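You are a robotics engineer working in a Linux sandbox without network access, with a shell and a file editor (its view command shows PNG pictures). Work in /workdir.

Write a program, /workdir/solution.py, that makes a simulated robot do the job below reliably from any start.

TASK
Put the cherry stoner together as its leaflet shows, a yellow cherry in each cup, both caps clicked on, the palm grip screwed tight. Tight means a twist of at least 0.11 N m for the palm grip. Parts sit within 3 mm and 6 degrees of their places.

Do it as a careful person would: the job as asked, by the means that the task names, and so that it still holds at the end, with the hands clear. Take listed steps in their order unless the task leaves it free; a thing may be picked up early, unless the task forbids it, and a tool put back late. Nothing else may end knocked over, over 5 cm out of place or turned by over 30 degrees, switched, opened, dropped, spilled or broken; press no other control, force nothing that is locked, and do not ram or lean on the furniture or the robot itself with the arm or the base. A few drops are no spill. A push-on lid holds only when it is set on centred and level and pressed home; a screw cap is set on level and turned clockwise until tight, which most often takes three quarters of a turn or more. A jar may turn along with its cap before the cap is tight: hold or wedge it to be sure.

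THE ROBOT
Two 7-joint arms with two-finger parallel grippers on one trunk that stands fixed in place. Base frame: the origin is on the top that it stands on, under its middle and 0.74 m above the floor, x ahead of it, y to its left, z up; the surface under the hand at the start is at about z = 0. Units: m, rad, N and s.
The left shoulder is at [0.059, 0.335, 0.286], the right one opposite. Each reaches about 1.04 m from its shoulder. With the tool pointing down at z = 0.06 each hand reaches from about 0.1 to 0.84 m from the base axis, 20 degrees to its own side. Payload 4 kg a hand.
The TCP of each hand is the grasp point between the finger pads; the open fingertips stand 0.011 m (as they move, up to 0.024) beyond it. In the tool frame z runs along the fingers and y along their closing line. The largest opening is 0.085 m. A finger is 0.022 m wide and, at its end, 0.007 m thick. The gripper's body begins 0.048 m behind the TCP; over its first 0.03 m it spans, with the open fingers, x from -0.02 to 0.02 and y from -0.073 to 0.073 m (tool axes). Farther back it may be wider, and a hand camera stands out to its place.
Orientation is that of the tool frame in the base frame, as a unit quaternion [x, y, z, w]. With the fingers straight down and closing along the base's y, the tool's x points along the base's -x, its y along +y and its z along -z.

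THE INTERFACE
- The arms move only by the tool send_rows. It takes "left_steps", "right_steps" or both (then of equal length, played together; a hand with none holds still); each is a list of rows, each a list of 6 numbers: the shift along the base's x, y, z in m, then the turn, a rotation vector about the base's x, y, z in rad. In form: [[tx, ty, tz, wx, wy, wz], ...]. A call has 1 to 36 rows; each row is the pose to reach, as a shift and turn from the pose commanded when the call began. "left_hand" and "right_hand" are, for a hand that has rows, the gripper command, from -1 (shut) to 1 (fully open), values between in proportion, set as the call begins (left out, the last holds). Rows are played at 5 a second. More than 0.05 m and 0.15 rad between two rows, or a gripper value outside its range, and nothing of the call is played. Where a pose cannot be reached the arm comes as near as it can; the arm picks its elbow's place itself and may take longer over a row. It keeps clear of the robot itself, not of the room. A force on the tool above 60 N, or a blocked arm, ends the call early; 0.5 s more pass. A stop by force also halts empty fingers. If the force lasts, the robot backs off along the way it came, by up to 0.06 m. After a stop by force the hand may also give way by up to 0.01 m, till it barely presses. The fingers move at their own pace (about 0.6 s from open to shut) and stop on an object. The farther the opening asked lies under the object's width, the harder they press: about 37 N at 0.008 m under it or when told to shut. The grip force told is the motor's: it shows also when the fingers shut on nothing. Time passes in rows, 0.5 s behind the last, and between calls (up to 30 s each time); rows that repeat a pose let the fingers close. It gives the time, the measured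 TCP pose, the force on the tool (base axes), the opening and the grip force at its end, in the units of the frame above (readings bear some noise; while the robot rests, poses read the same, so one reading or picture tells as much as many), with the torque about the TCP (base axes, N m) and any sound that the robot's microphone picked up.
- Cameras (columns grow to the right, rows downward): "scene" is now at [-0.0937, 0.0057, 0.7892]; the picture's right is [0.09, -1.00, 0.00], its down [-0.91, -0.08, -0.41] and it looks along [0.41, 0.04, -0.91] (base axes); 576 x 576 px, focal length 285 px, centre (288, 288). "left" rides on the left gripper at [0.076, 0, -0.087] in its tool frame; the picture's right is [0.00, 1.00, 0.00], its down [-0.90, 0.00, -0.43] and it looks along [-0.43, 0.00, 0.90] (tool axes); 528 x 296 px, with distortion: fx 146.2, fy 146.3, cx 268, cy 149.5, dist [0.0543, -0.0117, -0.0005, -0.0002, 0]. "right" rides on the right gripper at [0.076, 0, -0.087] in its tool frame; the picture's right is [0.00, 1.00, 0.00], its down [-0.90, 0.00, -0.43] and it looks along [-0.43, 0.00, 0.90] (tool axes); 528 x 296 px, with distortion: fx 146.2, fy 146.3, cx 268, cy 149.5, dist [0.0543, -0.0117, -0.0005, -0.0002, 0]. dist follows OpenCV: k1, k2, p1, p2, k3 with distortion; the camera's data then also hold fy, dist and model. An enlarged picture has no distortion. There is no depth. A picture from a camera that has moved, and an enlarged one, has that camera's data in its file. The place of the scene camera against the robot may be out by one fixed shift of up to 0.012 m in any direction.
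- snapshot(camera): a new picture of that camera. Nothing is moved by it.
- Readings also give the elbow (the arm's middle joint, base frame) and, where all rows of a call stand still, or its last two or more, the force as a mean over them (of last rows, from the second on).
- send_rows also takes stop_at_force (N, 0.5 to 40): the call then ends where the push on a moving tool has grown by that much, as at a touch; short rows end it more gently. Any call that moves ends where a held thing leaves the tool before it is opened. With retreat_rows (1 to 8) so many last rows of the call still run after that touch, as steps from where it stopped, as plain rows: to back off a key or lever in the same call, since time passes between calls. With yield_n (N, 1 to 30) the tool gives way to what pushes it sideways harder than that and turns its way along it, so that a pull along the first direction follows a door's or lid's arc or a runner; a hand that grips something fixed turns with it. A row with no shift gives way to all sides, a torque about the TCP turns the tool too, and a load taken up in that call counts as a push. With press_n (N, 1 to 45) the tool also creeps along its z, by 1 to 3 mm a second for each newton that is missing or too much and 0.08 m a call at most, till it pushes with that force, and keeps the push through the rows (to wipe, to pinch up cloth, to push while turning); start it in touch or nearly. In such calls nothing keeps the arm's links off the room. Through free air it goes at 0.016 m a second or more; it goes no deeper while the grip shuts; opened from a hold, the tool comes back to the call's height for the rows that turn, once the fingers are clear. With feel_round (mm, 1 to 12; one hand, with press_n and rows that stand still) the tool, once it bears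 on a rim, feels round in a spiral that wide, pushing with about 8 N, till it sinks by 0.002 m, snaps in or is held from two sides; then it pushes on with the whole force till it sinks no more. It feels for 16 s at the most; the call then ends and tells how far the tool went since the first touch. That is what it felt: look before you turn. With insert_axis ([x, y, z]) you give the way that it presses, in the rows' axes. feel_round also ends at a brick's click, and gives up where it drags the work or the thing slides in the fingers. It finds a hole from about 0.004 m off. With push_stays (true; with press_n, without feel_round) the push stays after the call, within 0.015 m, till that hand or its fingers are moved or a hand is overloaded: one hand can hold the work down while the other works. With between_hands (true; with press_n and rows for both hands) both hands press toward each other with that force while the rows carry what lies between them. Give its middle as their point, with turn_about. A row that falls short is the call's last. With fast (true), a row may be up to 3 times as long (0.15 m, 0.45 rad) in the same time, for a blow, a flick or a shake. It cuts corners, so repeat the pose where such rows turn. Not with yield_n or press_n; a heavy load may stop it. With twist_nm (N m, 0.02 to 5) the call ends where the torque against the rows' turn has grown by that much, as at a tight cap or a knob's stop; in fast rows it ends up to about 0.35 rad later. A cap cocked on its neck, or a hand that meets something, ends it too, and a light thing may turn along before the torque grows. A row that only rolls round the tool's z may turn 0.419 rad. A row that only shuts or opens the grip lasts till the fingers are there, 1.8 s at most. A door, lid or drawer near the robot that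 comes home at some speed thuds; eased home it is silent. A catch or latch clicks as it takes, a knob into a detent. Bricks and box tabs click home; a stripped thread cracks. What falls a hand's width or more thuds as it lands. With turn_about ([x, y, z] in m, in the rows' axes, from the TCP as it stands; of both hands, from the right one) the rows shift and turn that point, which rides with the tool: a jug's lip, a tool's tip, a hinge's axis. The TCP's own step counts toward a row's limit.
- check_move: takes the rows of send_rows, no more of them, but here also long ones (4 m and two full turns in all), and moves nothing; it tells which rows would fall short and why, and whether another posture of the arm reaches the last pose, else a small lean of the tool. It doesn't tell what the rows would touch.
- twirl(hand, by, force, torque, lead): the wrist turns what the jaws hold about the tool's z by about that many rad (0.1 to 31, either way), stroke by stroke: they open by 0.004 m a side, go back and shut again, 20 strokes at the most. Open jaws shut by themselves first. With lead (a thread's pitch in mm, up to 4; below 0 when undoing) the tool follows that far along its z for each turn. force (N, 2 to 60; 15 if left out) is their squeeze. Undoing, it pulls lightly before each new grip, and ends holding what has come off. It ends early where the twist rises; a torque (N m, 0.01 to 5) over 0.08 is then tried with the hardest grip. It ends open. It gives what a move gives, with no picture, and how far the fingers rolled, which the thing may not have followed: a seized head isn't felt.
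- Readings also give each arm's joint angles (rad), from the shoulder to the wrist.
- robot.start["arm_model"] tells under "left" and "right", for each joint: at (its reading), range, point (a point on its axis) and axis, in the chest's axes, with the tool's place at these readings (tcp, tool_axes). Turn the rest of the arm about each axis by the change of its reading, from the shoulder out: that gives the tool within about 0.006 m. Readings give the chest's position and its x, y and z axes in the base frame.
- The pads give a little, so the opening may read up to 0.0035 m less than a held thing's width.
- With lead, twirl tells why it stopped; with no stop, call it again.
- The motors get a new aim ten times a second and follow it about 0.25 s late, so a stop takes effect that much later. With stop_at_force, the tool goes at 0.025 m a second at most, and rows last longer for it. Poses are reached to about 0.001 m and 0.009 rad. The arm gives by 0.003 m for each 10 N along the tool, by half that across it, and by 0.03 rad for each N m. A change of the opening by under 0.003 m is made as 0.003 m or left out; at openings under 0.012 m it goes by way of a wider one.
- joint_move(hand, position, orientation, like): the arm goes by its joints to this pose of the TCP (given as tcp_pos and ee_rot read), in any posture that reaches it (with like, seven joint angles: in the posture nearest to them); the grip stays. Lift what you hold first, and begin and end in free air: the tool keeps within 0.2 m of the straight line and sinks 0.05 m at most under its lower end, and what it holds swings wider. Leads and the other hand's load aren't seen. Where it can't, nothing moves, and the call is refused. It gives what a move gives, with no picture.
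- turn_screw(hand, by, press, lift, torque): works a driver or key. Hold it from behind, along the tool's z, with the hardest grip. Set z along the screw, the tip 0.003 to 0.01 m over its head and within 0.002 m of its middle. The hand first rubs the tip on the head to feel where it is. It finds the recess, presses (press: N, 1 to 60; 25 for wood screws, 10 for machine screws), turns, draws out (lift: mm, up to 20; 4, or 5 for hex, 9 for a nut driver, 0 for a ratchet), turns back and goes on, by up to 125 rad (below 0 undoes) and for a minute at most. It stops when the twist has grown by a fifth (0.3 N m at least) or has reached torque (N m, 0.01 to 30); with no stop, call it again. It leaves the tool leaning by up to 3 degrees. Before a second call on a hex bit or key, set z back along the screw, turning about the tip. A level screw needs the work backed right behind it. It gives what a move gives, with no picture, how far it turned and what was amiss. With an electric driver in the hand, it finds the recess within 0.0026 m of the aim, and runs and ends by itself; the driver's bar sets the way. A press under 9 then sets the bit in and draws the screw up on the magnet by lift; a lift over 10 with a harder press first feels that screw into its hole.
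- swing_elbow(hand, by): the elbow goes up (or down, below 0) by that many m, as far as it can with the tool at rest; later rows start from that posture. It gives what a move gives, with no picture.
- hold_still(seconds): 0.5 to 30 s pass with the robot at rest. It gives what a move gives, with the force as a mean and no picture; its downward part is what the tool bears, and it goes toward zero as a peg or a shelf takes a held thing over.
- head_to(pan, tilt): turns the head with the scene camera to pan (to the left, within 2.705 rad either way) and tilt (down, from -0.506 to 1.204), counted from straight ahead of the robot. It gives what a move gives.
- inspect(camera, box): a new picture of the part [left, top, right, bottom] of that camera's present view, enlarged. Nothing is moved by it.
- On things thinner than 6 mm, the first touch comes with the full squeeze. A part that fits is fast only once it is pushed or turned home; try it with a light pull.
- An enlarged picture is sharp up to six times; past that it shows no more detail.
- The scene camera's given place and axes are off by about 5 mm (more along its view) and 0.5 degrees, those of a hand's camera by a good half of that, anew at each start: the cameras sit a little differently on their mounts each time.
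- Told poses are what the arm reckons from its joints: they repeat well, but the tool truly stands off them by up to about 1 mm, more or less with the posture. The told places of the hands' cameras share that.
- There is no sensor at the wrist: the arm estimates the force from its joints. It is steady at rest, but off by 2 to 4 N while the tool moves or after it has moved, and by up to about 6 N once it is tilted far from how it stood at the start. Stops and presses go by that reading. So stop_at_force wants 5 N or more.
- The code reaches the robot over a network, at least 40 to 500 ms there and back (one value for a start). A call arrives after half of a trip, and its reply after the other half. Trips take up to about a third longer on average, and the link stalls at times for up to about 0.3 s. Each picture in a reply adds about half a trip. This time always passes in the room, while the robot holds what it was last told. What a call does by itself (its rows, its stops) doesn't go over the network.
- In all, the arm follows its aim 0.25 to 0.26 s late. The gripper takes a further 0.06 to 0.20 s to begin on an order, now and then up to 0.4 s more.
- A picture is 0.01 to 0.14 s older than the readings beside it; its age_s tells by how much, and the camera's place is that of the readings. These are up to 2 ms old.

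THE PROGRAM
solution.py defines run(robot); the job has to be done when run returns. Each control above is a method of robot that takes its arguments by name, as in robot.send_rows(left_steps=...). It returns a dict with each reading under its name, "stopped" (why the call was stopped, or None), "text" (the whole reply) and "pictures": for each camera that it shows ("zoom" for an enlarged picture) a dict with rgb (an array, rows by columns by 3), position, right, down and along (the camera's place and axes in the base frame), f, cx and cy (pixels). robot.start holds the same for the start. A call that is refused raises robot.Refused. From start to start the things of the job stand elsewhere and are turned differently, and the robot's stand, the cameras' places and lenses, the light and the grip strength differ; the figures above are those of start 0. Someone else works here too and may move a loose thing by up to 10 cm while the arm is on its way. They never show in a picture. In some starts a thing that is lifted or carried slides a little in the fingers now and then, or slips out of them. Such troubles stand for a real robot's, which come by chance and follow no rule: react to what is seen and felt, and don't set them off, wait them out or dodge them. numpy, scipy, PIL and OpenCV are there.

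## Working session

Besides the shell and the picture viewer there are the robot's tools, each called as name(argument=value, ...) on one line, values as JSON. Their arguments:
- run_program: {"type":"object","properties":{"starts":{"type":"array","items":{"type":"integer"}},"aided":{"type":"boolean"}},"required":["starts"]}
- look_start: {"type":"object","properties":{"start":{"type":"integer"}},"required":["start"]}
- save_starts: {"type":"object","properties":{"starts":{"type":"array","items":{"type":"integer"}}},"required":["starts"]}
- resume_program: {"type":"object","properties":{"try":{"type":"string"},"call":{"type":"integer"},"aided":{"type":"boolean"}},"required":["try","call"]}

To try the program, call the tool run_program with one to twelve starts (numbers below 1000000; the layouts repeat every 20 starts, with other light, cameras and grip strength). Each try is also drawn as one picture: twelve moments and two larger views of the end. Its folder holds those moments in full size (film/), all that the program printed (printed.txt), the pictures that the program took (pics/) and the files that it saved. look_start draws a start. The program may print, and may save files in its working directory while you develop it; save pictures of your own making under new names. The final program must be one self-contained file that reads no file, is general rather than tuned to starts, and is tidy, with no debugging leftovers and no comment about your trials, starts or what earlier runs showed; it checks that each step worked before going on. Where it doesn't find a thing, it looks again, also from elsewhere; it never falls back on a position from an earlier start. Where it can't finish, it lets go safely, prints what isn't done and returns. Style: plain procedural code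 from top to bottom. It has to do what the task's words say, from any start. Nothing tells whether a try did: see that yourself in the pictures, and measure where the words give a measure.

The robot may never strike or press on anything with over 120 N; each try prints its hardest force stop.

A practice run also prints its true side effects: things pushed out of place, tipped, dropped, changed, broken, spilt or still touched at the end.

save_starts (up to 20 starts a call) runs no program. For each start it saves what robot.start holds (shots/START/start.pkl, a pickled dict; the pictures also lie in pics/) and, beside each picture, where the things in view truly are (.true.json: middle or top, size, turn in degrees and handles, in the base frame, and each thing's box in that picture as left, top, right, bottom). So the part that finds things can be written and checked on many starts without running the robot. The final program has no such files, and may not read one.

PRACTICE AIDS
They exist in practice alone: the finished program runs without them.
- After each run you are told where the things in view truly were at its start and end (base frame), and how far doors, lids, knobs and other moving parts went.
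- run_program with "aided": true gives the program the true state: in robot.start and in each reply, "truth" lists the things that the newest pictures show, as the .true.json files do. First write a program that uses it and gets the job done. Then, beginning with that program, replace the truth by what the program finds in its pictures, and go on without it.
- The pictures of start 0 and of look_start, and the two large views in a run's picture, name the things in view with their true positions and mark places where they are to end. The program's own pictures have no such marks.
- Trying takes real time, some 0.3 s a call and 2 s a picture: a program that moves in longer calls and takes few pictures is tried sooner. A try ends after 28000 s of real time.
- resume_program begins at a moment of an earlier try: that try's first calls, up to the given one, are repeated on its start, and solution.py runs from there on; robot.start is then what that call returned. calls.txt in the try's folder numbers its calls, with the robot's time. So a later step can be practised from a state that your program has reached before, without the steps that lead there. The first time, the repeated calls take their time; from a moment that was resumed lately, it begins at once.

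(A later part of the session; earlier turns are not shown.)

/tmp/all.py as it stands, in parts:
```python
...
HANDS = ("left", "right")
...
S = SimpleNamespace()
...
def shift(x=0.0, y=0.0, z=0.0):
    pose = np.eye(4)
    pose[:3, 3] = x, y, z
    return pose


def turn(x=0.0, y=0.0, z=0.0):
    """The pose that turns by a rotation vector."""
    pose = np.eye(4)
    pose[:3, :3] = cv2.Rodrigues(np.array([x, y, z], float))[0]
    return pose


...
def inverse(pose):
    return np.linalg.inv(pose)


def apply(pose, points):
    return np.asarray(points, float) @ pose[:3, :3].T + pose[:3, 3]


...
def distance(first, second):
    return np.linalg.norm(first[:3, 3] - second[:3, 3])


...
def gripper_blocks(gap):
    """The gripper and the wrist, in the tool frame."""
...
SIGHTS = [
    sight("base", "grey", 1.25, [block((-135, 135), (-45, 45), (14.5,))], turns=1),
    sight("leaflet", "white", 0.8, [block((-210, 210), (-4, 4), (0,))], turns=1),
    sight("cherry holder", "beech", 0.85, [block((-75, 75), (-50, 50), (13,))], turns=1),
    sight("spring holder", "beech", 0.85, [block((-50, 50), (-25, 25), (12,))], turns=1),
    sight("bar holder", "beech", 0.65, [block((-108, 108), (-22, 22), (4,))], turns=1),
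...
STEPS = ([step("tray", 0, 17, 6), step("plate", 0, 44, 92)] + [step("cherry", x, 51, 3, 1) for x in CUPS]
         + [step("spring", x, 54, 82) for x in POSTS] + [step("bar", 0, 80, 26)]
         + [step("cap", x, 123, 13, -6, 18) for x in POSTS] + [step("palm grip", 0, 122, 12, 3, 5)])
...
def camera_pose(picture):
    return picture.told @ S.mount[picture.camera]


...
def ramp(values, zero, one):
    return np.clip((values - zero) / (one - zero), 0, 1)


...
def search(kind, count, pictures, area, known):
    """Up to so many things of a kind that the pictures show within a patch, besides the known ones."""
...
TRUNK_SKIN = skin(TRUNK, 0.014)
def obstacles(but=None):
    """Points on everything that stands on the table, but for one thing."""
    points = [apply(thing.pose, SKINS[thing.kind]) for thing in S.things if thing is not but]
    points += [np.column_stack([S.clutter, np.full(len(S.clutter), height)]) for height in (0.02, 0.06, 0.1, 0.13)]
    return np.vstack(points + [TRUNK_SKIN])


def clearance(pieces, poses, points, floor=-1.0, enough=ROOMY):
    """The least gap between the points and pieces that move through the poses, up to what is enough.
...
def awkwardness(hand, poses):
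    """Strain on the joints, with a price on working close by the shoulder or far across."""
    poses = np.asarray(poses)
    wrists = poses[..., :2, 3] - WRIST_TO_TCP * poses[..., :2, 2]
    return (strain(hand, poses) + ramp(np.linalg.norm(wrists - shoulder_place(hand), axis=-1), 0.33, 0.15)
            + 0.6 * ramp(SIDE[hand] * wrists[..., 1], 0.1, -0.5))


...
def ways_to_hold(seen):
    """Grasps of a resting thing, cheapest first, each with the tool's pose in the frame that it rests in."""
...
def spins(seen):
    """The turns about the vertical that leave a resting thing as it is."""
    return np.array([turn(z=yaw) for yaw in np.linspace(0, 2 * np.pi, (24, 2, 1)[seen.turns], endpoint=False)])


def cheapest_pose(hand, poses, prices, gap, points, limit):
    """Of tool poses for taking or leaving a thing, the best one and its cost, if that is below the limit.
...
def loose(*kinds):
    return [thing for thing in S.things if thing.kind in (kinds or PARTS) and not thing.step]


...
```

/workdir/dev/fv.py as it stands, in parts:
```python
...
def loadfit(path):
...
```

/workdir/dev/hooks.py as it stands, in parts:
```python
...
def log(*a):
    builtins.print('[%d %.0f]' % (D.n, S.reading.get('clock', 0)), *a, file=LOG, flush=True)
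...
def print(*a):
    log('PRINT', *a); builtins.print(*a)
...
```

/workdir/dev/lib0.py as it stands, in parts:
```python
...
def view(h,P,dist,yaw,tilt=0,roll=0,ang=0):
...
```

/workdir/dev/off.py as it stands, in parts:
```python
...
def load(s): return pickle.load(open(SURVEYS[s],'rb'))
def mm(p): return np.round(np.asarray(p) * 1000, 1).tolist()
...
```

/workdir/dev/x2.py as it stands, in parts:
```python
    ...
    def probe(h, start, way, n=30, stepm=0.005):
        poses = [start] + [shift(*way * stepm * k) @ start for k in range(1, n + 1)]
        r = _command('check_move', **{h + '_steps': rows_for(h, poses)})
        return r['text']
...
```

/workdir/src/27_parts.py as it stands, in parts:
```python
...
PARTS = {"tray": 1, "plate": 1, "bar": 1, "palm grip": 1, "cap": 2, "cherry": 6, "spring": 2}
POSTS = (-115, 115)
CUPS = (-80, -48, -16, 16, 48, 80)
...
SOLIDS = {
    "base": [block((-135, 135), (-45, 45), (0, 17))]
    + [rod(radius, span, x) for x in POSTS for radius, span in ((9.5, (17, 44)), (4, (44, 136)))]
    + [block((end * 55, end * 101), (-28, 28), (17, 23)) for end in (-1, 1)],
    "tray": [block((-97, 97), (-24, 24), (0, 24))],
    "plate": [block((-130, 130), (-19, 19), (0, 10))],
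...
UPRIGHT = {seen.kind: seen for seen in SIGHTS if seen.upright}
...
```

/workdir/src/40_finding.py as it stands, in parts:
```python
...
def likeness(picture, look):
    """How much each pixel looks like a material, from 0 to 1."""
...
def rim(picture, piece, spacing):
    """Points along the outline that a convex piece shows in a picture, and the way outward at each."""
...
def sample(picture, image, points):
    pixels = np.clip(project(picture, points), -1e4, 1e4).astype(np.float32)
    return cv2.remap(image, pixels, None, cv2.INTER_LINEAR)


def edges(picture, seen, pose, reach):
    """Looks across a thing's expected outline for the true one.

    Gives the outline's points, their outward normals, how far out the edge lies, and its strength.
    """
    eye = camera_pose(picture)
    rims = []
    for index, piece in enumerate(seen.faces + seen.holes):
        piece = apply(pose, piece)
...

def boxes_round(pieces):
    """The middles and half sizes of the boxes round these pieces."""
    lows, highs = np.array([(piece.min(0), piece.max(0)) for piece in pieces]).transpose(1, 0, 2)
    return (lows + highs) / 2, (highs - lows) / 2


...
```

```bash
cd /workdir; cat > /tmp/p.py <<'E'
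exec(open('/workdir/dev/off.py').read())
P=pickle.load(open('runs/018_start40/probe.pkl','rb'))
out=[]
for what,z,ang,yaw,lean,pose,text in P:
    m=re.search(r'[Rr]ows? (\d+)',text)
    if not m or 'would meet' not in text: continue
    k=int(m.group(1))-1
    d=np.array([np.cos(np.radians(ang)), np.sin(np.radians(ang)), 0])
    p=shift(*-d*0.005*k)@pose
    out.append((what[0],z,ang,yaw,lean,round(1000*clearance(gripper_blocks(0.085),[p],TRUNK_SKIN,enough=0.08))))
print(out)
E
python3 /tmp/p.py; for r in 40 45; do grep -n -B6 -m2 "would meet" runs/017_start$r/log.txt | cut -c1-330; done; grep -h "meet" runs/017_start4[05]/calls.txt | head -3 | cut -c1-300
```

```text
[('s', 0.03, -70, 0, 0, -5), ('s', 0.03, -70, 0, 20, -7), ('s', 0.03, -70, 90, 0, -6), ('s', 0.03, -70, 90, 20, -3), ('s', 0.03, -70, 180, 0, -1), ('s', 0.03, -70, 180, 20, -1), ('s', 0.03, -30, 0, 0, 0), ('s', 0.03, -30, 0, 20, -7), ('s', 0.03, -30, 90, 0, -2), ('s', 0.03, -30, 90, 20, 1), ('s', 0.03, -30, 180, 0, -1), ('s', 0.03, -30, 180, 20, 4), ('s', 0.1, -70, 0, 0, -5), ('s', 0.1, -70, 0, 20, -3), ('s', 0.1, -70, 90, 0, -5), ('s', 0.1, -70, 90, 20, -4), ('s', 0.1, -70, 180, 0, -1), ('s', 0.1, -70, 180, 20, -1), ('s', 0.1, -30, 0, 0, -5), ('s', 0.1, -30, 0, 20, -3), ('s', 0.1, -30, 90, 0, -2), ('s', 0.1, -30, 90, 20, 0), ('s', 0.1, -30, 180, 0, -1), ('s', 0.1, -30, 180, 20, 3), ('s', 0.2, -70, 0, 0, 10), ('s', 0.2, -70, 0, 20, 0), ('s', 0.2, -70, 90, 0, 3), ('s', 0.2, -70, 90, 20, 4), ('s', 0.2, -70, 180, 0, 9), ('s', 0.2, -70, 180, 20, 11), ('s', 0.2, -30, 0, 0, 10), ('s', 0.2, -30, 0, 20, 0), ('s', 0.2, -30, 90, 0, 3), ('s', 0.2, -30, 90, 20, 4), ('s', 0.2, -30, 180, 0, 9), ('s', 0.2, -30, 180, 20, 11), ('t', 0.03, 0, 0, 0, -19), ('t', 0.03, 0, 0, 20, -17), ('t', 0.03, 0, 90, 0, -16), ('t', 0.03, 0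, 90, 20, -17), ('t', 0.03, 0, 180, 0, -18), ('t', 0.03, 50, 0, 0, -19), ('t', 0.03, 50, 0, 20, -15), ('t', 0.03, 50, 90, 0, -17), ('t', 0.03, 50, 90, 20, -6), ('t', 0.03, 50, 180, 0, -17), ('t', 0.12, 0, 0, 0, -30), ('t', 0.12, 0, 90, 0, -17), ('t', 0.12, 0, 90, 20, -12), ('t', 0.12, 50, 0, 0, -29), ('t', 0.12, 50, 90, 0, -13), ('t', 0.12, 50, 90, 20, -13), ('t', 0.12, 50, 180, 0, -23), ('t', 0.12, -50, 0, 0, -36), ('t', 0.12, -50, 90, 0, -19), ('t', 0.12, -50, 180, 0, -30), ('t', 0.2, 0, 0, 0, -38), ('t', 0.2, 0, 90, 0, -17), ('t', 0.2, 50, 90, 0, -13), ('t', 0.2, -50, 90, 0, -20)]
162-[224 345]    rows right 1 hand=-0.22 -> [357.4, -2.1, 81.3] gap 33.4 F [0.3, -0.4, 0.7]  
163-[225 348]    rows right 2 stop=8.0 -> [357.1, -2.9, 151.6] gap 33.4 F [0.4, 0.5, 0.2]  
164-[227 348]   sits_right True cherry match 0.62 moved [-1.5, 0.4, 0.2] turned [-0.0, 0.0, -0.0] (2 pics to #121)
165-[227 348] WORK cherry [48.0, 0.0, 51.0]
166-[227 348]  plan cherry 0.4s ('right', 'cost 0.57', (0, 0, 0), 'gap', 42.0, 'from', [124.0, 230.0, 0.0], 'to', [358.7, 27.8, 51.0])
167-[228 354]    rows right 20 hand=-0.01 -> [124.0, 230.3, 280.2] gap 42.6 F [0.0, -0.1, 0.4]  
168:[229 357]    rows right 4 stop=8.0 -> [124.3, 230.1, 232.0] gap 42.6 F [-0.2, -0.3, 0.5]  {'right hand out of reach, approached as f': 'row 2 (row 2: the arm would meet the other arm; short by 0.042 m and 0.0 rad)'}
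210-[290 558]    rows left 1 hand=-0.46 -> [357.0, -134.9, 111.2] gap 23.2 F [-1.4, -0.2, 1.3] sw -0.23 
211-[291 562]    rows left 2 stop=8.0 -> [357.3, -132.4, 181.2] gap 23.2 F [-0.2, -1.1, 0.5] sw -0.23 
212-[293 562]   sits_right True spring match 0.57 moved [0.3, 0.6, -0.3] turned [-0.0, -0.0, -0.0] (2 pics to #152)
213-[293 562] WORK spring [115.0, 0.0, 54.0]
214-[293 562]  plan spring 0.0s ('left', 'cost 0.43', (0, 0, 0), 'gap', 32.0, 'from', [164.1, -276.1, -0.0], 'to', [357.7, 95.1, 54.0])
215-[294 567]    rows left 12 hand=-0.25 -> [163.8, -275.0, 279.5] gap 32.4 F [-0.8, -0.1, -0.7] sw -0.29 
216:[295 570]    rows left 4 stop=8.0 -> [164.4, -274.9, 239.0] gap 32.4 F [-1.3, 1.1, 1.6] sw -0.29 {'left hand out of reach, approached as fa': 'row 2 (row 2: the arm would meet the other arm; short by 0.036 m and 0.0 rad)'}
```

```bash
cd /workdir; cat dev/fv.py; grep -h " load " runs/017_start43/log.txt | cut -c1-220 | head -30; ls runs/017_start43 | head -30 | tr '\n' ' '; du -sh runs; df -h /workdir | tail -1; grep -c " load " runs/017_*/log.txt
```

```text
# view fit records: python3 dev/fv.py run n [n...]
exec(open('/workdir/dev/off.py').read())
def loadfit(path):
    d=pickle.load(open(path,'rb')); S.mount=d['mount']; pics=[]
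    for q in d['pictures']:
        rgb=cv2.imdecode(q['rgb'],cv2.IMREAD_COLOR)
        p=SimpleNamespace(camera=q['camera'],rgb=rgb,told=q['told'],f=q['f'],centre=q['centre'],wood=q['wood'],look=None)
        p.clear=np.unpackbits(q['clear'])[:rgb.shape[0]*rgb.shape[1]].reshape(rgb.shape[:2])>0
        red, green, blue = cv2.split(np.log(cv2.GaussianBlur(p.rgb.astype(np.float32), (0, 0), 0.8) + 12))
        p.tints=(np.dstack([green, red - green, green - blue])-p.wood).astype(np.float32); pics.append(p)
    d['pictures']=pics; return d
def draw(d,scale=1):
    out=[]; seen=SIGHTS[d['seen']]
    for p in d['pictures']:
        im=p.rgb.copy(); im[~p.clear]=im[~p.clear]*0.6+np.array([0,0,60])
        im=cv2.resize(im,None,fx=scale,fy=scale,interpolation=cv2.INTER_CUBIC)
        wire(p,[apply(d['after'],f) for f in seen.faces+seen.holes],(0,255,0),scale,im); out.append(im)
    return out
if __name__=='__main__':
    run=glob.glob('runs/'+sys.argv[1]+'*')[0]; items=[]
    for n in sys.argv[2:]:
        d=loadfit('%s/fit%04d.pkl'%(run,int(n)))
        items+=[('%s %s %.2f'%(n,d['kind'],d['match']),cv2.resize(im,(528,int(528*im.shape[0]/im.shape[1]))) if im.shape[0]<im.shape[1] else cv2.resize(im,(296,296))) for im in draw(d)]
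    sheet(items,cols=3)
[65 80]   load SLID tray match 0.87 moved [-0.4, -1.0, -3.1] turned [-0.6, 0.0, -0.1] (3 pics to #49) TRUE-belief [0.7, 0.8, -2.4] tilt 0 dyaw 0.3
[71 86]   load  tray match 0.84 moved [-0.4, 0.0, -1.8] turned [0.1, 0.0, 0.1] (3 pics to #53) TRUE-belief [-0.2, 1.5, -2.8] tilt 0 dyaw -0.3
[77 89]   load  tray match 0.81 moved [-0.8, -0.1, -2.0] turned [-0.1, -0.0, 0.0] (3 pics to #56) TRUE-belief [0.3, 1.3, -3.2] tilt 0 dyaw -0.3
[83 93]   load  tray match 0.84 moved [-0.7, 0.2, -1.9] turned [-0.4, -0.0, 0.0] (3 pics to #59) TRUE-belief [-0.5, 1.1, -2.9] tilt 1 dyaw -0.0
[89 96]   load SLID tray match 0.83 moved [-0.5, 0.1, -2.0] turned [-0.6, -0.0, 0.1] (3 pics to #62) TRUE-belief [0.4, 1.1, -0.9] tilt 0 dyaw -0.0
[126 161]   load  plate match 0.82 moved [0.3, 0.4, 0.3] turned [-0.1, 0.0, -0.1] (3 pics to #77) TRUE-belief [0.1, 0.3, 0.6] tilt 0 dyaw -0.2
[132 163]   load  plate match 0.82 moved [0.8, 0.2, 0.3] turned [-0.0, 0.0, -0.1] (3 pics to #81) TRUE-belief [0.0, 0.4, 0.1] tilt 0 dyaw -0.2
[137 164]   load  plate match 0.82 moved [0.3, 0.3, 0.3] turned [0.0, 0.0, -0.0] (3 pics to #84) TRUE-belief [-0.1, -1.0, 0.0] tilt 0 dyaw -0.2
[155 197]   load  cherry match 0.48 moved [0.0, -1.6, -1.8] turned [-0.0, 0.0, -0.0] (2 pics to #91) TRUE-belief [0.2, -2.0, 0.0] tilt 1 dyaw 52.5
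[161 200]   load  cherry match 0.38 moved [-0.3, -0.9, -2.3] turned [0.0, 0.0, -0.0] (2 pics to #95) TRUE-belief [-0.4, -1.5, -0.6] tilt 1 dyaw 53.0
[178 235]   load  cherry match 0.52 moved [0.1, -1.2, -0.7] turned [-0.0, -0.0, 0.0] (2 pics to #101) TRUE-belief [0.3, -0.0, 0.3] tilt 1 dyaw 15.9
[184 238]   load  cherry match 0.52 moved [-0.2, -1.1, -0.7] turned [-0.0, -0.0, 0.0] (2 pics to #105) TRUE-belief [0.2, 0.4, 0.2] tilt 1 dyaw 16.0
[200 262]   load  cherry match 0.40 moved [0.7, -1.5, 0.2] turned [-0.0, -0.0, 0.0] (2 pics to #111) TRUE-belief [0.0, 0.3, 0.6] tilt 12 dyaw -43.2
[206 265]   load  cherry match 0.38 moved [0.3, -1.8, -0.5] turned [-0.0, -0.0, 0.0] (2 pics to #115) TRUE-belief [0.1, 0.3, 0.4] tilt 12 dyaw -43.2
[221 292]   load  cherry match 0.42 moved [0.0, -1.6, -0.3] turned [-0.0, -0.0, 0.0] (2 pics to #121) TRUE-belief [0.3, -0.4, 0.1] tilt 0 dyaw 60.0
[227 294]   load  cherry match 0.49 moved [-0.3, -1.6, -0.5] turned [-0.0, 0.0, 0.0] (2 pics to #125) TRUE-belief [0.2, 0.6, 0.8] tilt 0 dyaw 59.8
[244 329]   load  cherry match 0.42 moved [0.5, -0.9, -0.5] turned [-0.0, -0.0, 0.0] (2 pics to #131) TRUE-belief [-0.2, 0.9, 0.2] tilt 1 dyaw -39.0
[250 332]   load  cherry match 0.49 moved [0.3, -0.9, -0.7] turned [0.0, -0.0, 0.0] (2 pics to #135) TRUE-belief [0.5, 1.4, 0.1] tilt 1 dyaw -39.0
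[266 362]   load  cherry match 0.47 moved [0.1, -1.3, -1.1] turned [-0.0, -0.0, 0.0] (2 pics to #141) TRUE-belief [-0.2, 0.4, 0.4] tilt 83 dyaw -88.2
[272 364]   load  cherry match 0.34 moved [0.2, -1.6, -1.3] turned [-0.0, -0.0, 0.0] (2 pics to #145) TRUE-belief [0.3, 0.1, 0.3] tilt 83 dyaw -88.2
[287 383]   load  spring match 0.77 moved [1.5, -0.2, -0.1] turned [-0.0, 1.2, -0.0] (2 pics to #151) TRUE-belief [0.6, -0.2, 0.1] tilt 0 dyaw 35.9
[293 385]   load  spring match 0.71 moved [1.0, -0.1, -1.2] turned [-0.0, 1.2, -0.0] (2 pics to #155) TRUE-belief [1.0, -0.5, 0.4] tilt 0 dyaw 35.7
[297 387]   load  spring match 0.75 moved [1.4, -0.0, 0.1] turned [-0.0, 1.7, -0.0] (2 pics to #157) TRUE-belief [0.4, -0.2, 0.5] tilt 0 dyaw 35.8
[314 413]   load  spring match 0.78 moved [1.4, -0.3, -0.2] turned [0.2, 0.6, 0.0] (2 pics to #163) TRUE-belief [1.4, 0.1, -0.0] tilt 0 dyaw -20.2
[320 415]   load  spring match 0.74 moved [0.3, -0.2, -0.3] turned [0.1, 0.5, 0.0] (2 pics to #167) TRUE-belief [0.1, -0.3, 0.3] tilt 0 dyaw -20.2
[324 416]   load  spring match 0.77 moved [0.5, -0.1, 0.2] turned [0.1, 0.4, -0.0] (2 pics to #169) TRUE-belief [-0.1, -0.1, 0.5] tilt 0 dyaw -20.2
[345 443]   load SLID bar match 0.70 moved [-0.3, -0.0, 1.1] turned [0.9, 0.0, 0.5] (3 pics to #180) TRUE-belief [1.0, 0.4, -0.1] tilt 0 dyaw -0.5
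[351 445]   load SLID bar match 0.67 moved [-0.8, -0.6, 1.2] turned [1.1, -0.0, 0.9] (3 pics to #184) TRUE-belief [1.0, 0.9, -1.7] tilt 1 dyaw -2.0
[358 449]   load SLID bar match 0.80 moved [-0.6, -0.8, 0.2] turned [2.8, -0.1, 0.7] (3 pics to #187) TRUE-belief [1.7, 1.2, -1.3] tilt 1 dyaw -1.8
[365 453]   load SLID bar match 0.85 moved [-0.1, -0.0, 0.4] turned [2.8, -0.1, 0.2] (3 pics to #190) TRUE-belief [1.6, 1.2, -1.4] tilt 1 dyaw -2.6
calls.txt film film.png fit0051.pkl fit0055.pkl fit0058.pkl fit0064.pkl fit0066.pkl fit0070.pkl fit0076.pkl fit0082.pkl fit0088.pkl fit0096.pkl fit0099.pkl fit0101.pkl fit0109.pkl fit0112.pkl fit0116.pkl fit0119.pkl fit0125.pkl fit0127.pkl fit0131.pkl fit0136.pkl fit0143.pkl fit0146.pkl fit0148.pkl fit0154.pkl fit0157.pkl fit0160.pkl fit0166.pkl 2.7G	runs
/dev/vda        252G  4.2G   78G   6% /
runs/017_start40/log.txt:13
runs/017_start41/log.txt:21
runs/017_start42/log.txt:26
runs/017_start43/log.txt:34
runs/017_start45/log.txt:21
runs/017_start48/log.txt:27
runs/017_start50/log.txt:30
runs/017_start51/log.txt:32
```

```bash
cd /workdir; python3 - <<'E'
import re
p='src/40_finding.py'; s=open(p).read()
a=s.index('def edges('); b=s.index('def boxes_round')
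s=s[:a]+'''def edges(picture, seen, pose, frame, spread, reach):
    """Looks across a thing's expected outline for the true one, as far as its pose leaves room for.

    Gives a row for each point of the outline: how it moves outward with shifts and turns about the
    frame, how far out the edge lies, the edge's strength, and its distance from the camera.
    """
    eye = camera_pose(picture)
    rims = []
    for index, piece in enumerate(seen.faces + seen.holes):
        piece = apply(pose, piece)
        if apply(inverse(eye), piece)[:, 2].min() > 0.005:
            points, normals = rim(picture, piece, 0.002)
            rims.append(np.hstack([points, normals if index < len(seen.faces) else -normals]))
    rims = np.vstack(rims + [np.zeros((1, 6))])
    rims = rims[sample(picture, picture.clear.view(np.uint8), rims[None, :, :3])[0] > 0]
    if len(rims) < 4:
        return np.zeros((0, 9))
    points, normals = rims[:, :3], rims[:, 3:]
    slopes = np.hstack([normals @ frame[:3, :3], np.cross(points - frame[:3, 3], normals) @ frame[:3, :3]])
    ranges = np.linalg.norm(points - eye[:3, 3], axis=1, keepdims=True)
    reach = np.minimum(reach, 0.0018 + 2 * np.linalg.norm(slopes * spread, axis=1, keepdims=True))
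    offsets = np.linspace(-1, 1, 25) * reach
    stride = np.maximum(1.2 * ranges / picture.f, reach / 12)
    inner, outer = (points[:, None] + normals[:, None] * (offsets + way * stride)[..., None] for way in (-1, 1))
    strength = np.linalg.norm(sample(picture, picture.tints, inner) - sample(picture, picture.tints, outer), axis=2)
    strength = 0.3 * np.tanh(strength / 0.3)
    image = likeness(picture, seen.look)
    strength += np.maximum(sample(picture, image, inner) - sample(picture, image, outer), -0.1)
    strength *= np.exp(-0.5 * (offsets / reach)**2) * (sample(picture, picture.clear.view(np.uint8), outer) > 0)
    top = strength.max(1, keepdims=True)
    peak = np.take_along_axis(offsets, strength.argmax(1)[:, None], 1)
    weights = np.maximum(strength - 0.6 * top, 1e-9) * (np.abs(offsets - peak) < reach / 3)
    return np.column_stack([slopes, (weights * offsets).sum(1) / weights.sum(1), np.maximum(top, 0), ranges])


def fit(seen, pose, pictures, frame, spread, reaches=(0.006, 0.004, 0.003, 0.002, 0.002)):
    """Shifts and turns a pose about a frame until the thing's outline lies on the edges in the pictures.

    The spread tells how far it may be off along and about each axis of the frame. Also tells how
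    well the outline then matches, from 0 to 1.
    """
    prior = np.diag(np.r_[np.maximum(spread, 1e-6), 0.0005]**-2)
    values = np.zeros(7)
    start = inverse(frame) @ pose
    for reach in reaches:
        found = [edges(picture, seen, pose, frame, spread, reach) for picture in pictures]
        rows = np.vstack(found + [np.zeros((0, 9))])
        slopes, (offsets, strengths, ranges) = np.column_stack([rows[:, :6], np.ones(len(rows))]), rows[:, 6:].T
        wanted = offsets + slopes[:, :6] @ values[:6]
        trust = ramp(strengths, 0.05, 0.4) / (5 * (0.0003 + 0.0007 * ranges)**2)
        for _ in range(4):
            weights = trust / (1 + ((wanted - slopes @ values) / (reach / 4))**2)
            values = np.linalg.solve(slopes.T * weights @ slopes + prior, slopes.T * weights @ wanted)
        pose = frame @ shift(*values[:3]) @ turn(*values[3:6]) @ start
    if not len(rows):
        return pose, 0.0
    hits = (np.abs(wanted - slopes @ values) < 0.001) * ramp(strengths, 0.15, 0.5)
    eyes = np.repeat([picture.told[:3, 3] for picture in pictures], [len(part) for part in found], axis=0)
    views = np.unique(eyes.round(2), axis=0, return_inverse=True)[1].ravel()
    shares = np.bincount(views, hits) / (np.bincount(views) + 8)
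    return pose, (np.sort(shares)[-3:].mean() + hits.sum() / (len(hits) + 8)) / 2


'''+s[b:]
open(p,'w').write(s)
p='src/27_parts.py'; s=open(p).read()
s=s.replace('POSTS = (-115, 115)','POSTS = (-116, 116)')
open(p,'w').write(s)
E
cat > dev/ld.py <<'E'
__name__='x'
exec(open('/workdir/dev/fv.py').read())
def records(pre='017'):
    for run in sorted(glob.glob('runs/%s*'%pre)):
        prev=None
        for line in open(run+'/log.txt'):
            if 'WORK' in line: prev=None
            m=re.match(r'\[(\d+) \d+\]   load (SLID)? ?(.*?) match.*TRUE-belief (\[.*?\]) tilt (\d+)',line)
            if not m or m.group(3)=='cherry': continue
            if m.group(2): prev='bad'
            if prev=='bad' : continue
            err=np.array(eval(m.group(4))); n=int(m.group(1))
            f=[q for q in ('%s/fit%04d.pkl'%(run,n-k) for k in (1,2,3)) if os.path.exists(q)]
            if f and np.abs(err).max()<1.6 and m.group(5)=='0': yield f[0],err
def estimate(d,expected,T):
    return fit(UPRIGHT[d['kind']],expected,d['pictures'],T@shift(z=0.015),SPREAD,REACH)
SPREAD=[0.002,0.0005,0.004,0,0.05,0]; REACH=(0.008,0.006,0.004,0.003,0.002,0.002)
if len(sys.argv)>1: exec(sys.argv[1])
P=[(0,0,0),(0,-5,0),(4,0,0),(-4,0,0),(0,0,4),(0,0,-4)]
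res={}
for f,err in records():
    d=loadfit(f); h=d['pictures'][0].camera; T=d['tools'][h]; F=T@shift(z=0.015); true=d['before']
    c=SOLIDS[d['kind']][0].mean(0)
    for q in P:
        ex=F@shift(q[0]/1000,0,q[1]/1000)@turn(y=np.radians(q[2]))@inverse(F)@true
        pose,match=estimate(d,ex,T)
        e=inverse(F)@pose@inverse(true)@F
        res.setdefault((d['kind'],q),[]).append([e[0,3]*1000,e[2,3]*1000,np.degrees(Rotation.from_matrix(e[:3,:3]).as_rotvec()[1]),match])
for (k,q),v in sorted(res.items()):
    v=np.array(v); print('%-9s %-12s n=%d mean %s sd %s max %s match min %.2f'%(k,q,len(v),v.mean(0)[:3].round(1),v.std(0)[:3].round(1),np.abs(v).max(0)[:3].round(1),v[:,3].min()))
E
time python3 dev/ld.py
```

```text
bar       (-4, 0, 0)   n=4 mean [-0.3 -0.5 -0.2] sd [0.1 1.2 0. ] max [0.5 1.6 0.2] match min 0.80
bar       (0, -5, 0)   n=4 mean [ 0.  -1.6 -0.2] sd [0.1 2.4 0.1] max [0.1 5.2 0.2] match min 0.53
bar       (0, 0, -4)   n=4 mean [ 0.  -0.5 -0.2] sd [0.1 1.1 0. ] max [0.1 1.6 0.2] match min 0.80
bar       (0, 0, 0)    n=4 mean [ 0.  -0.6 -0.2] sd [0.1 1.2 0. ] max [0.1 1.6 0.2] match min 0.78
bar       (0, 0, 4)    n=4 mean [ 0.  -1.5 -0.1] sd [0.1 2.3 0.1] max [0.1 5.  0.2] match min 0.58
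bar       (4, 0, 0)    n=4 mean [ 0.3 -0.5 -0.2] sd [0.1 1.1 0. ] max [0.3 1.6 0.2] match min 0.80
cap       (-4, 0, 0)   n=6 mean [-2.6  4.2 -0.4] sd [0.7 1.6 0.6] max [3.5 6.8 1. ] match min 0.33
cap       (0, -5, 0)   n=6 mean [-0.3  1.3 -1.5] sd [0.6 0.8 0.6] max [1.  2.1 2.2] match min 0.59
cap       (0, 0, -4)   n=6 mean [ 0.1  1.5 -5.2] sd [0.5 0.8 0.3] max [0.7 2.3 5.5] match min 0.58
cap       (0, 0, 0)    n=6 mean [-0.4  1.5 -1.4] sd [0.6 0.8 0.5] max [1.  2.3 2. ] match min 0.59
cap       (0, 0, 4)    n=6 mean [-0.9  1.6  2.6] sd [0.5 0.8 0.7] max [1.5 2.4 3.5] match min 0.57
cap       (4, 0, 0)    n=6 mean [ 0.2  1.1 -2.6] sd [0.6 0.9 0.5] max [0.9 2.  3.2] match min 0.59
plate     (-4, 0, 0)   n=19 mean [ 0.2 -0.1  0. ] sd [0.3 0.8 0.2] max [0.6 1.5 0.5] match min 0.76
plate     (0, -5, 0)   n=19 mean [ 0.2 -0.1  0. ] sd [0.3 0.8 0.2] max [0.6 1.5 0.5] match min 0.76
plate     (0, 0, -4)   n=19 mean [ 0.2 -0.1  0. ] sd [0.3 0.8 0.2] max [0.6 1.5 0.5] match min 0.76
plate     (0, 0, 0)    n=19 mean [ 0.2 -0.1  0. ] sd [0.3 0.8 0.2] max [0.6 1.5 0.5] match min 0.76
plate     (0, 0, 4)    n=19 mean [ 0.2 -0.1  0.1] sd [0.3 0.8 0.2] max [0.6 1.5 0.6] match min 0.76
plate     (4, 0, 0)    n=19 mean [ 0.3 -0.1  0. ] sd [0.3 0.8 0.2] max [0.6 1.5 0.5] match min 0.76
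spring    (-4, 0, 0)   n=25 mean [-1.7  2.1  0.9] sd [0.6 1.5 0.6] max [2.6 4.6 1.8] match min 0.45
spring    (0, -5, 0)   n=25 mean [ 0.6 -0.4 -0.9] sd [0.9 0.4 0.6] max [2.  1.2 2.1] match min 0.63
spring    (0, 0, -4)   n=25 mean [ 1.1 -0.4 -2.1] sd [0.6 0.6 0.6] max [2.1 1.3 3.5] match min 0.64
spring    (0, 0, 0)    n=25 mean [ 0.3  0.1 -0.6] sd [0.8 0.4 0.5] max [1.5 1.6 1.6] match min 0.63
spring    (0, 0, 4)    n=25 mean [-0.4  0.6  0.7] sd [0.8 0.6 0.5] max [1.9 2.3 1.8] match min 0.60
spring    (4, 0, 0)    n=25 mean [ 1.8 -0.9 -2.3] sd [0.7 0.7 0.9] max [3.  1.8 5.4] match min 0.64
tray      (-4, 0, 0)   n=14 mean [-0.4 -0.5  0.2] sd [0.7 0.9 0.2] max [1.4 1.8 0.5] match min 0.75
tray      (0, -5, 0)   n=14 mean [-0.3 -0.5  0.2] sd [0.7 0.9 0.2] max [1.3 1.9 0.5] match min 0.75
tray      (0, 0, -4)   n=14 mean [-0.3 -0.5  0.1] sd [0.7 0.9 0.2] max [1.3 1.8 0.4] match min 0.76
tray      (0, 0, 0)    n=14 mean [-0.3 -0.5  0.2] sd [0.7 0.9 0.2] max [1.3 1.8 0.5] match min 0.76
tray      (0, 0, 4)    n=14 mean [-0.3 -0.4  0.3] sd [0.7 0.9 0.2] max [1.3 1.8 0.6] match min 0.74
tray      (4, 0, 0)    n=14 mean [-0.2 -0.4  0.2] sd [0.7 0.9 0.2] max [1.3 1.8 0.5] match min 0.75
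real	0m12.184s
user	0m11.880s
sys	0m0.222s
```

```bash
cd /workdir; python3 - <<'E'
s=open('dev/ld.py').read()
s=s.replace("e=inverse(F)@pose@inverse(true)@F","e=inverse(F)@pose@inverse(true)@F; e[:3,3]=F[:3,:3].T@(pose[:3,3]-true[:3,3])")
s=s.replace("for f,err in records():\n    d=loadfit(f);","for f,err in records():\n    d=loadfit(f)\n    if d['kind'] not in KINDS: continue\n    d['pictures']=[p for p in d['pictures'] if SCENE or p.camera!='scene'];")
s=s.replace("if len(sys.argv)>1","KINDS=('spring','cap','palm grip'); SCENE=1\nif len(sys.argv)>1")
open('dev/ld.py','w').write(s)
E
python3 dev/ld.py; echo; python3 dev/ld.py "SPREAD=[0.0007,0.0005,0.004,0,0.08,0]"; echo;  python3 dev/ld.py "SPREAD=[0.0007,0.0005,0.004,0,0.08,0];SCENE=0"; grep -h " load .*\(cap\|palm\)" runs/017_start51/log.txt | cut -c1-150
```

```text
cap       (-4, 0, 0)   n=6 mean [-2.7  4.2 -0.4] sd [0.9 1.6 0.6] max [3.7 6.8 1. ] match min 0.33
cap       (0, -5, 0)   n=6 mean [-0.7  1.2 -1.5] sd [0.6 0.8 0.6] max [1.2 2.1 2.2] match min 0.59
cap       (0, 0, -4)   n=6 mean [-1.3  1.4 -5.2] sd [0.5 1.  0.3] max [1.8 2.4 5.5] match min 0.58
cap       (0, 0, 0)    n=6 mean [-0.8  1.5 -1.4] sd [0.5 0.8 0.5] max [1.2 2.3 2. ] match min 0.59
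cap       (0, 0, 4)    n=6 mean [-0.3  1.6  2.6] sd [0.5 0.7 0.7] max [0.8 2.4 3.5] match min 0.57
cap       (4, 0, 0)    n=6 mean [-0.5  1.1 -2.6] sd [0.6 1.  0.5] max [1.1 2.1 3.2] match min 0.59
spring    (-4, 0, 0)   n=25 mean [-1.   2.   0.9] sd [0.6 1.5 0.6] max [2.1 4.6 1.8] match min 0.45
spring    (0, -5, 0)   n=25 mean [-0.1 -0.4 -0.9] sd [0.7 0.3 0.6] max [1.2 1.2 2.1] match min 0.63
spring    (0, 0, -4)   n=25 mean [-0.5 -0.3 -2.1] sd [0.7 0.6 0.6] max [1.6 1.3 3.5] match min 0.64
spring    (0, 0, 0)    n=25 mean [-0.2  0.1 -0.6] sd [0.7 0.4 0.5] max [1.3 1.6 1.6] match min 0.63
spring    (0, 0, 4)    n=25 mean [0.1 0.5 0.7] sd [0.6 0.6 0.5] max [1.1 2.3 1.8] match min 0.60
spring    (4, 0, 0)    n=25 mean [ 0.1 -0.8 -2.3] sd [0.8 0.8 0.9] max [1.6 2.  5.4] match min 0.64

cap       (-4, 0, 0)   n=6 mean [-4.1  6.3 -0.7] sd [0.3 1.3 0.9] max [4.5 8.2 2.1] match min 0.33
cap       (0, -5, 0)   n=6 mean [-0.9  1.  -4.6] sd [0.5 1.1 1.6] max [1.5 2.1 6. ] match min 0.59
cap       (0, 0, -4)   n=6 mean [-1.7  1.7 -6.8] sd [0.2 1.3 0.5] max [2.1 3.2 7.4] match min 0.42
cap       (0, 0, 0)    n=6 mean [-1.1  1.6 -4.1] sd [0.3 1.1 0.7] max [1.5 2.9 4.8] match min 0.47
cap       (0, 0, 4)    n=6 mean [-0.5  1.4 -1.1] sd [0.5 0.9 1.3] max [1.  2.4 2.8] match min 0.59
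cap       (4, 0, 0)    n=6 mean [ 2.1 -2.6 -5.7] sd [0.5 1.2 1.7] max [2.8 4.6 7.5] match min 0.14
spring    (-4, 0, 0)   n=25 mean [-2.   4.1  2.4] sd [0.7 2.1 1. ] max [3.4 6.7 4.4] match min 0.41
spring    (0, -5, 0)   n=25 mean [-0.3  0.1 -0.7] sd [0.6 0.7 0.7] max [1.3 2.1 1.8] match min 0.61
spring    (0, 0, -4)   n=25 mean [-0.6  0.5 -1. ] sd [0.6 0.8 0.7] max [1.6 2.3 2.1] match min 0.54
spring    (0, 0, 0)    n=25 mean [-0.4  0.5 -0.6] sd [0.6 0.8 0.6] max [1.4 2.4 1.7] match min 0.61
spring    (0, 0, 4)    n=25 mean [-0.1  0.5 -0.2] sd [0.6 0.7 0.6] max [1.1 2.4 1.1] match min 0.62
spring    (4, 0, 0)    n=25 mean [ 0.8 -2.5 -4. ] sd [1.  1.8 1.4] max [2.1 5.2 7.3] match min 0.47

cap       (-4, 0, 0)   n=6 mean [-4.1  6.3 -0.9] sd [0.1 1.3 0.6] max [4.3 8.2 1.6] match min 0.57
cap       (0, -5, 0)   n=6 mean [-0.7  0.7 -4. ] sd [0.1 1.2 0.9] max [0.8 2.4 4.9] match min 0.57
cap       (0, 0, -4)   n=6 mean [-2.1  2.  -8. ] sd [0.3 1.3 0.7] max [2.5 3.6 9. ] match min 0.54
cap       (0, 0, 0)    n=6 mean [-1.4  1.7 -4.7] sd [0.1 1.2 0.4] max [1.5 3.4 5.3] match min 0.55
cap       (0, 0, 4)    n=6 mean [-0.5  1.3 -1. ] sd [0.3 1.2 1.5] max [0.8 3.1 2.3] match min 0.56
cap       (4, 0, 0)    n=6 mean [ 2.2 -2.8 -5.3] sd [0.4 1.1 1.6] max [2.9 4.6 6.8] match min 0.27
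spring    (-4, 0, 0)   n=25 mean [-2.4  4.5  1.9] sd [0.6 1.7 0.8] max [3.7 7.  3.2] match min 0.57
spring    (0, -5, 0)   n=25 mean [-0.1 -0.3 -0.5] sd [0.6 1.9 1.1] max [1.6 4.4 2.8] match min 0.61
spring    (0, 0, -4)   n=25 mean [-1.1  0.9 -1.6] sd [0.9 1.  1.2] max [3.9 2.6 5.3] match min 0.46
spring    (0, 0, 0)    n=25 mean [-0.6  0.7 -0.9] sd [0.5 1.1 0.7] max [2.  2.7 2.8] match min 0.62
spring    (0, 0, 4)    n=25 mean [-0.3  0.3 -0.3] sd [0.5 1.5 0.7] max [1.4 2.7 1.8] match min 0.62
spring    (4, 0, 0)    n=25 mean [ 1.3 -3.1 -3.4] sd [1.  1.4 1.4] max [2.7 5.6 7.7] match min 0.64
[356 579]   load  cap match 0.65 moved [0.3, 0.1, -2.1] turned [0.0, 1.6, -0.0] (2 pics to #185) TRUE-belief [0.4, -0.2, 0.3] tilt 0 dyaw -79.8
[362 584]   load  cap match 0.66 moved [0.3, 0.1, -1.6] turned [-0.0, 1.2, 0.0] (2 pics to #189) TRUE-belief [0.9, 0.5, 0.6] tilt 0 dyaw -80.3
[378 611]   load  cap match 0.69 moved [-1.6, 0.0, -1.7] turned [0.0, 0.5, -0.0] (2 pics to #195) TRUE-belief [-0.3, 0.2, 0.4] tilt 0 dyaw 17.1
[384 615]   load  cap match 0.69 moved [-1.6, 0.0, -1.9] turned [0.0, 0.6, -0.0] (2 pics to #199) TRUE-belief [-0.5, 0.1, -0.0] tilt 0 dyaw 17.1
[400 651]   load  palm grip match 0.72 moved [0.6, 0.3, 0.7] turned [0.0, 0.7, 0.0] (2 pics to #205) TRUE-belief [1.6, 0.2, 0.1] tilt 1 dyaw 22.1
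[406 655]   load  palm grip match 0.67 moved [0.2, 0.4, -0.2] turned [0.0, 1.0, -0.0] (2 pics to #209) TRUE-belief [1.4, 0.2, -0.3] tilt 1 dyaw 22.1
```

```bash
cd /workdir; python3 dev/fv.py 017_start51 355 361 399 2>&1 | tail -2; ls runs/017_start51 | grep -E "fit0(35|36|39|40)" | tr '\n' ' '
```

```text
fit0350.pkl fit0355.pkl fit0358.pkl fit0361.pkl fit0367.pkl fit0392.pkl fit0394.pkl fit0399.pkl fit0402.pkl fit0405.pkl 
```

View /tmp/a.png

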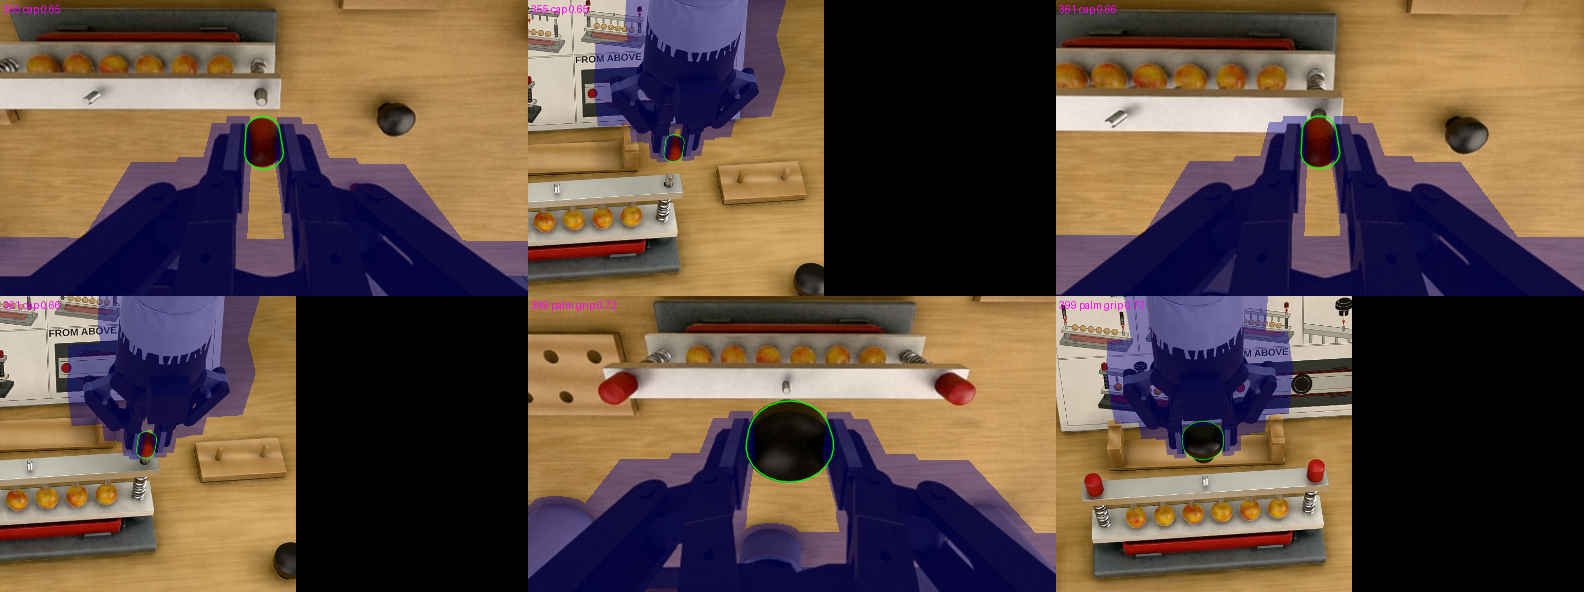

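```bash
cd /workdir; ls /tmp/world*.pkl | wc -l; cat dev/det.py dev/detall.sh dev/planall.sh; grep -E "plan spring|stock" runs/017_start41/log.txt | head -5 | cut -c1-700
```

```text
21
exec(open('/workdir/dev/off.py').read())
A=grid(np.array([0.0,-0.6]),np.array([0.75,0.65]),0.002)
def centre(kind,pose):
    p=np.vstack(SOLIDS[kind]); return apply(pose,(p.min(0)+p.max(0))/2)
for s in map(int,sys.argv[1:]):
    P=sum(survey(s),[]); S.clutter=np.zeros((0,2)); known=[]; out=[]; t0=time.time()
    for k in ('base','tray','plate','leaflet','bar','clutter','cherry holder','spring holder','bar holder','palm grip','cap','cherry','spring'):
        if k=='clutter':
            S.clutter=find_clutter(P,A,known); out.append('clutter %d y%s'%(len(S.clutter),mm(np.percentile(S.clutter[:,1],[0,100])) if len(S.clutter) else '')); continue
        if k=='bar holder' and [t for t in known if t.kind=='bar' and t.pose[2,2]>.9]: continue
        T=[t for t in TRUTH[s%20] if t['kind']=={'palm grip':'grip'}.get(k,k)]
        n=PARTS.get(k,1); F=search(k,n+1,P,A,known); known+=F[:n]; o=[]
        for i,f in enumerate(F):
            c=centre(k,f.pose); e=min([(c-t['centre']) for t in T]+[np.ones(3)],key=np.linalg.norm); d=np.linalg.norm(e)*1000
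            o.append(('x' if i>=n else '')+'%d'%(f.merit*100)+('L' if f.pose[2,2]<.5 else '')+('' if i>=n and d>10 or d<2.5 or not T else '(%.0f %.0f %.0f)'%tuple(e*1000) if d<20 else '(@%d,%d)'%tuple(c[:2]*1000)))
        out.append(k[:2]+k.split()[-1][:1]+' '+' '.join(o)+(' MISSING' if len(F)<n else ''))
    print(s,'%.0fs'%(time.time()-t0),'; '.join(out),flush=True)
    pickle.dump((known,S.clutter),open(f'/tmp/world{s}.pkl','wb'))
export OMP_NUM_THREADS=1; cd /workdir; (python3 dev/det.py 20 21 22 23 24 25 26 27 28 29 > /tmp/o1 & python3 dev/det.py 30 31 32 33 34 35 36 37 38 39 46 > /tmp/o2; wait); cat /tmp/o1 /tmp/o2
export OMP_NUM_THREADS=1; cd /workdir; (timeout 500 python3 dev/plan.py 20 21 22 23 24 29 31 32 33 34 > /tmp/o1 2>&1 & timeout 500 python3 dev/plan.py 25 46 27 28 30 35 36 37 38 39 > /tmp/o2 2>&1; wait); cat /tmp/o1 /tmp/o2
[48 27] stock missing [] 22.8s clutter 128 [('base', [306, 30, 0], 1.73), ('tray', [398, 296, 0], 1.54), ('plate', [189, 69, 0], 1.65), ('leaflet', [484, -6, 0], 1.16), ('bar', [412, 10, 8], 1.86), ('cherry holder', [268, 291, 0], 1.47), ('spring holder', [376, -219, 0], 1.45), ('hidden bar holder', [412, 10, 0], 0.0), ('palm grip', [210, -133, 0], 1.5), ('cap', [156, -307, 0], 1.5), ('cap', [153, -182, 0], 1.49), ('cherry', [492, 270, 0], 1.79), ('cherry', [342, 264, 0], 1.78), ('cherry', [133, 281, 0], 1.72), ('cherry', [182, 330, 0], 1.7), ('cherry', [200, 77, 9], 1.67), ('cherry', [37, 165, 0], 1.58), ('spring', [155, -125, 7], 1.51), ('spring', [330, -315, 0], 1.46)]
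[261 342]  plan spring 0.1s ('right', 'cost 0.54', (0, -12, 0), 'gap', 32.0, 'from', [330.8, -315.7, -0.0], 'to', [306.2, -84.8, 54.0])
[292 375]  plan spring 0.1s None
[292 375]  plan spring 0.0s ('left', 'cost 0.72', (15, 0, 0), 'gap', 32.0, 'from', [155.0, -125.2, 7.0], 'to', [207.2, -56.9, 7.0])
[306 407]  plan spring 0.2s None
```

```bash
cd /workdir; cat > /tmp/p.py <<'E'
exec(open('/workdir/dev/off.py').read())
S.things,S.clutter=pickle.load(open('/tmp/world21.pkl','rb')); S.base=S.things[0]; S.busy_hand=None
for t in S.things: t.seen=[q for q in SIGHTS if q.kind==t.kind and q.upright==t.seen.upright][0]
sp=[t for t in loose('spring') if not t.seen.upright][0]
print(mm(sp.pose[:3,3]),sp.pose[:3,2], [(t.kind,mm(t.pose[:2,3])) for t in S.things if distance(t.pose,sp.pose)<0.15])
S.things=[t for t in S.things if t.kind not in ('tray','plate','cherry')]
pts=obstacles(sp); resting = sp.pose @ inverse(sp.seen.rest) @ spins(sp.seen)
for way in ways_to_hold(sp.seen):
    if abs(way.lean)<35 or way.gap-way.width<0.01: continue
    for h in HANDS:
        P=resting@way.pose
        pl=np.array(S.base.pose@STEPS[9].seat@spins(UPRIGHT['spring']))@inverse(way.hold)
        print(way.style,h,'awk',awkwardness(h,P).round(1),'clear',[round(1000*clearance(gripper_blocks(way.gap),[p],pts)) for p in P],'pick %.1f'%cheapest_pose(h,P,0,way.gap,pts,8)[1],'place %.1f'%cheapest_pose(h,pl,0,way.gap,pts,8)[1], 'z',mm(P[0][2,3]))
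E
python3 /tmp/p.py
```

```text
[155.7, -127.8, 7.0] [ 0.1943  0.9809 -0.    ] [('palm grip', [211.2, -135.3]), ('cap', [154.8, -184.6]), ('spring', [155.7, -127.8])]
(15, 35, 0) left awk [1.6 inf] clear [20, -30] pick 8.0 place 0.0 z 27.9
(15, 35, 0) right awk [inf inf] clear [20, -30] pick 8.0 place 0.0 z 27.9
(15, -35, 0) left awk [0.4 1.4] clear [-18, 7] pick 1.6 place 8.0 z 27.9
(15, -35, 0) right awk [inf 0.2] clear [-18, 7] pick 0.4 place 8.0 z 27.9
(15, 45, 0) left awk [inf inf] clear [20, -42] pick 8.0 place 0.0 z 26.7
(15, 45, 0) right awk [inf inf] clear [20, -42] pick 8.0 place 0.0 z 26.7
(15, -45, 0) left awk [0.5 1.2] clear [-37, 7] pick 8.0 place 8.0 z 26.7
(15, -45, 0) right awk [inf 0.2] clear [-37, 7] pick 0.5 place 8.0 z 26.7
```

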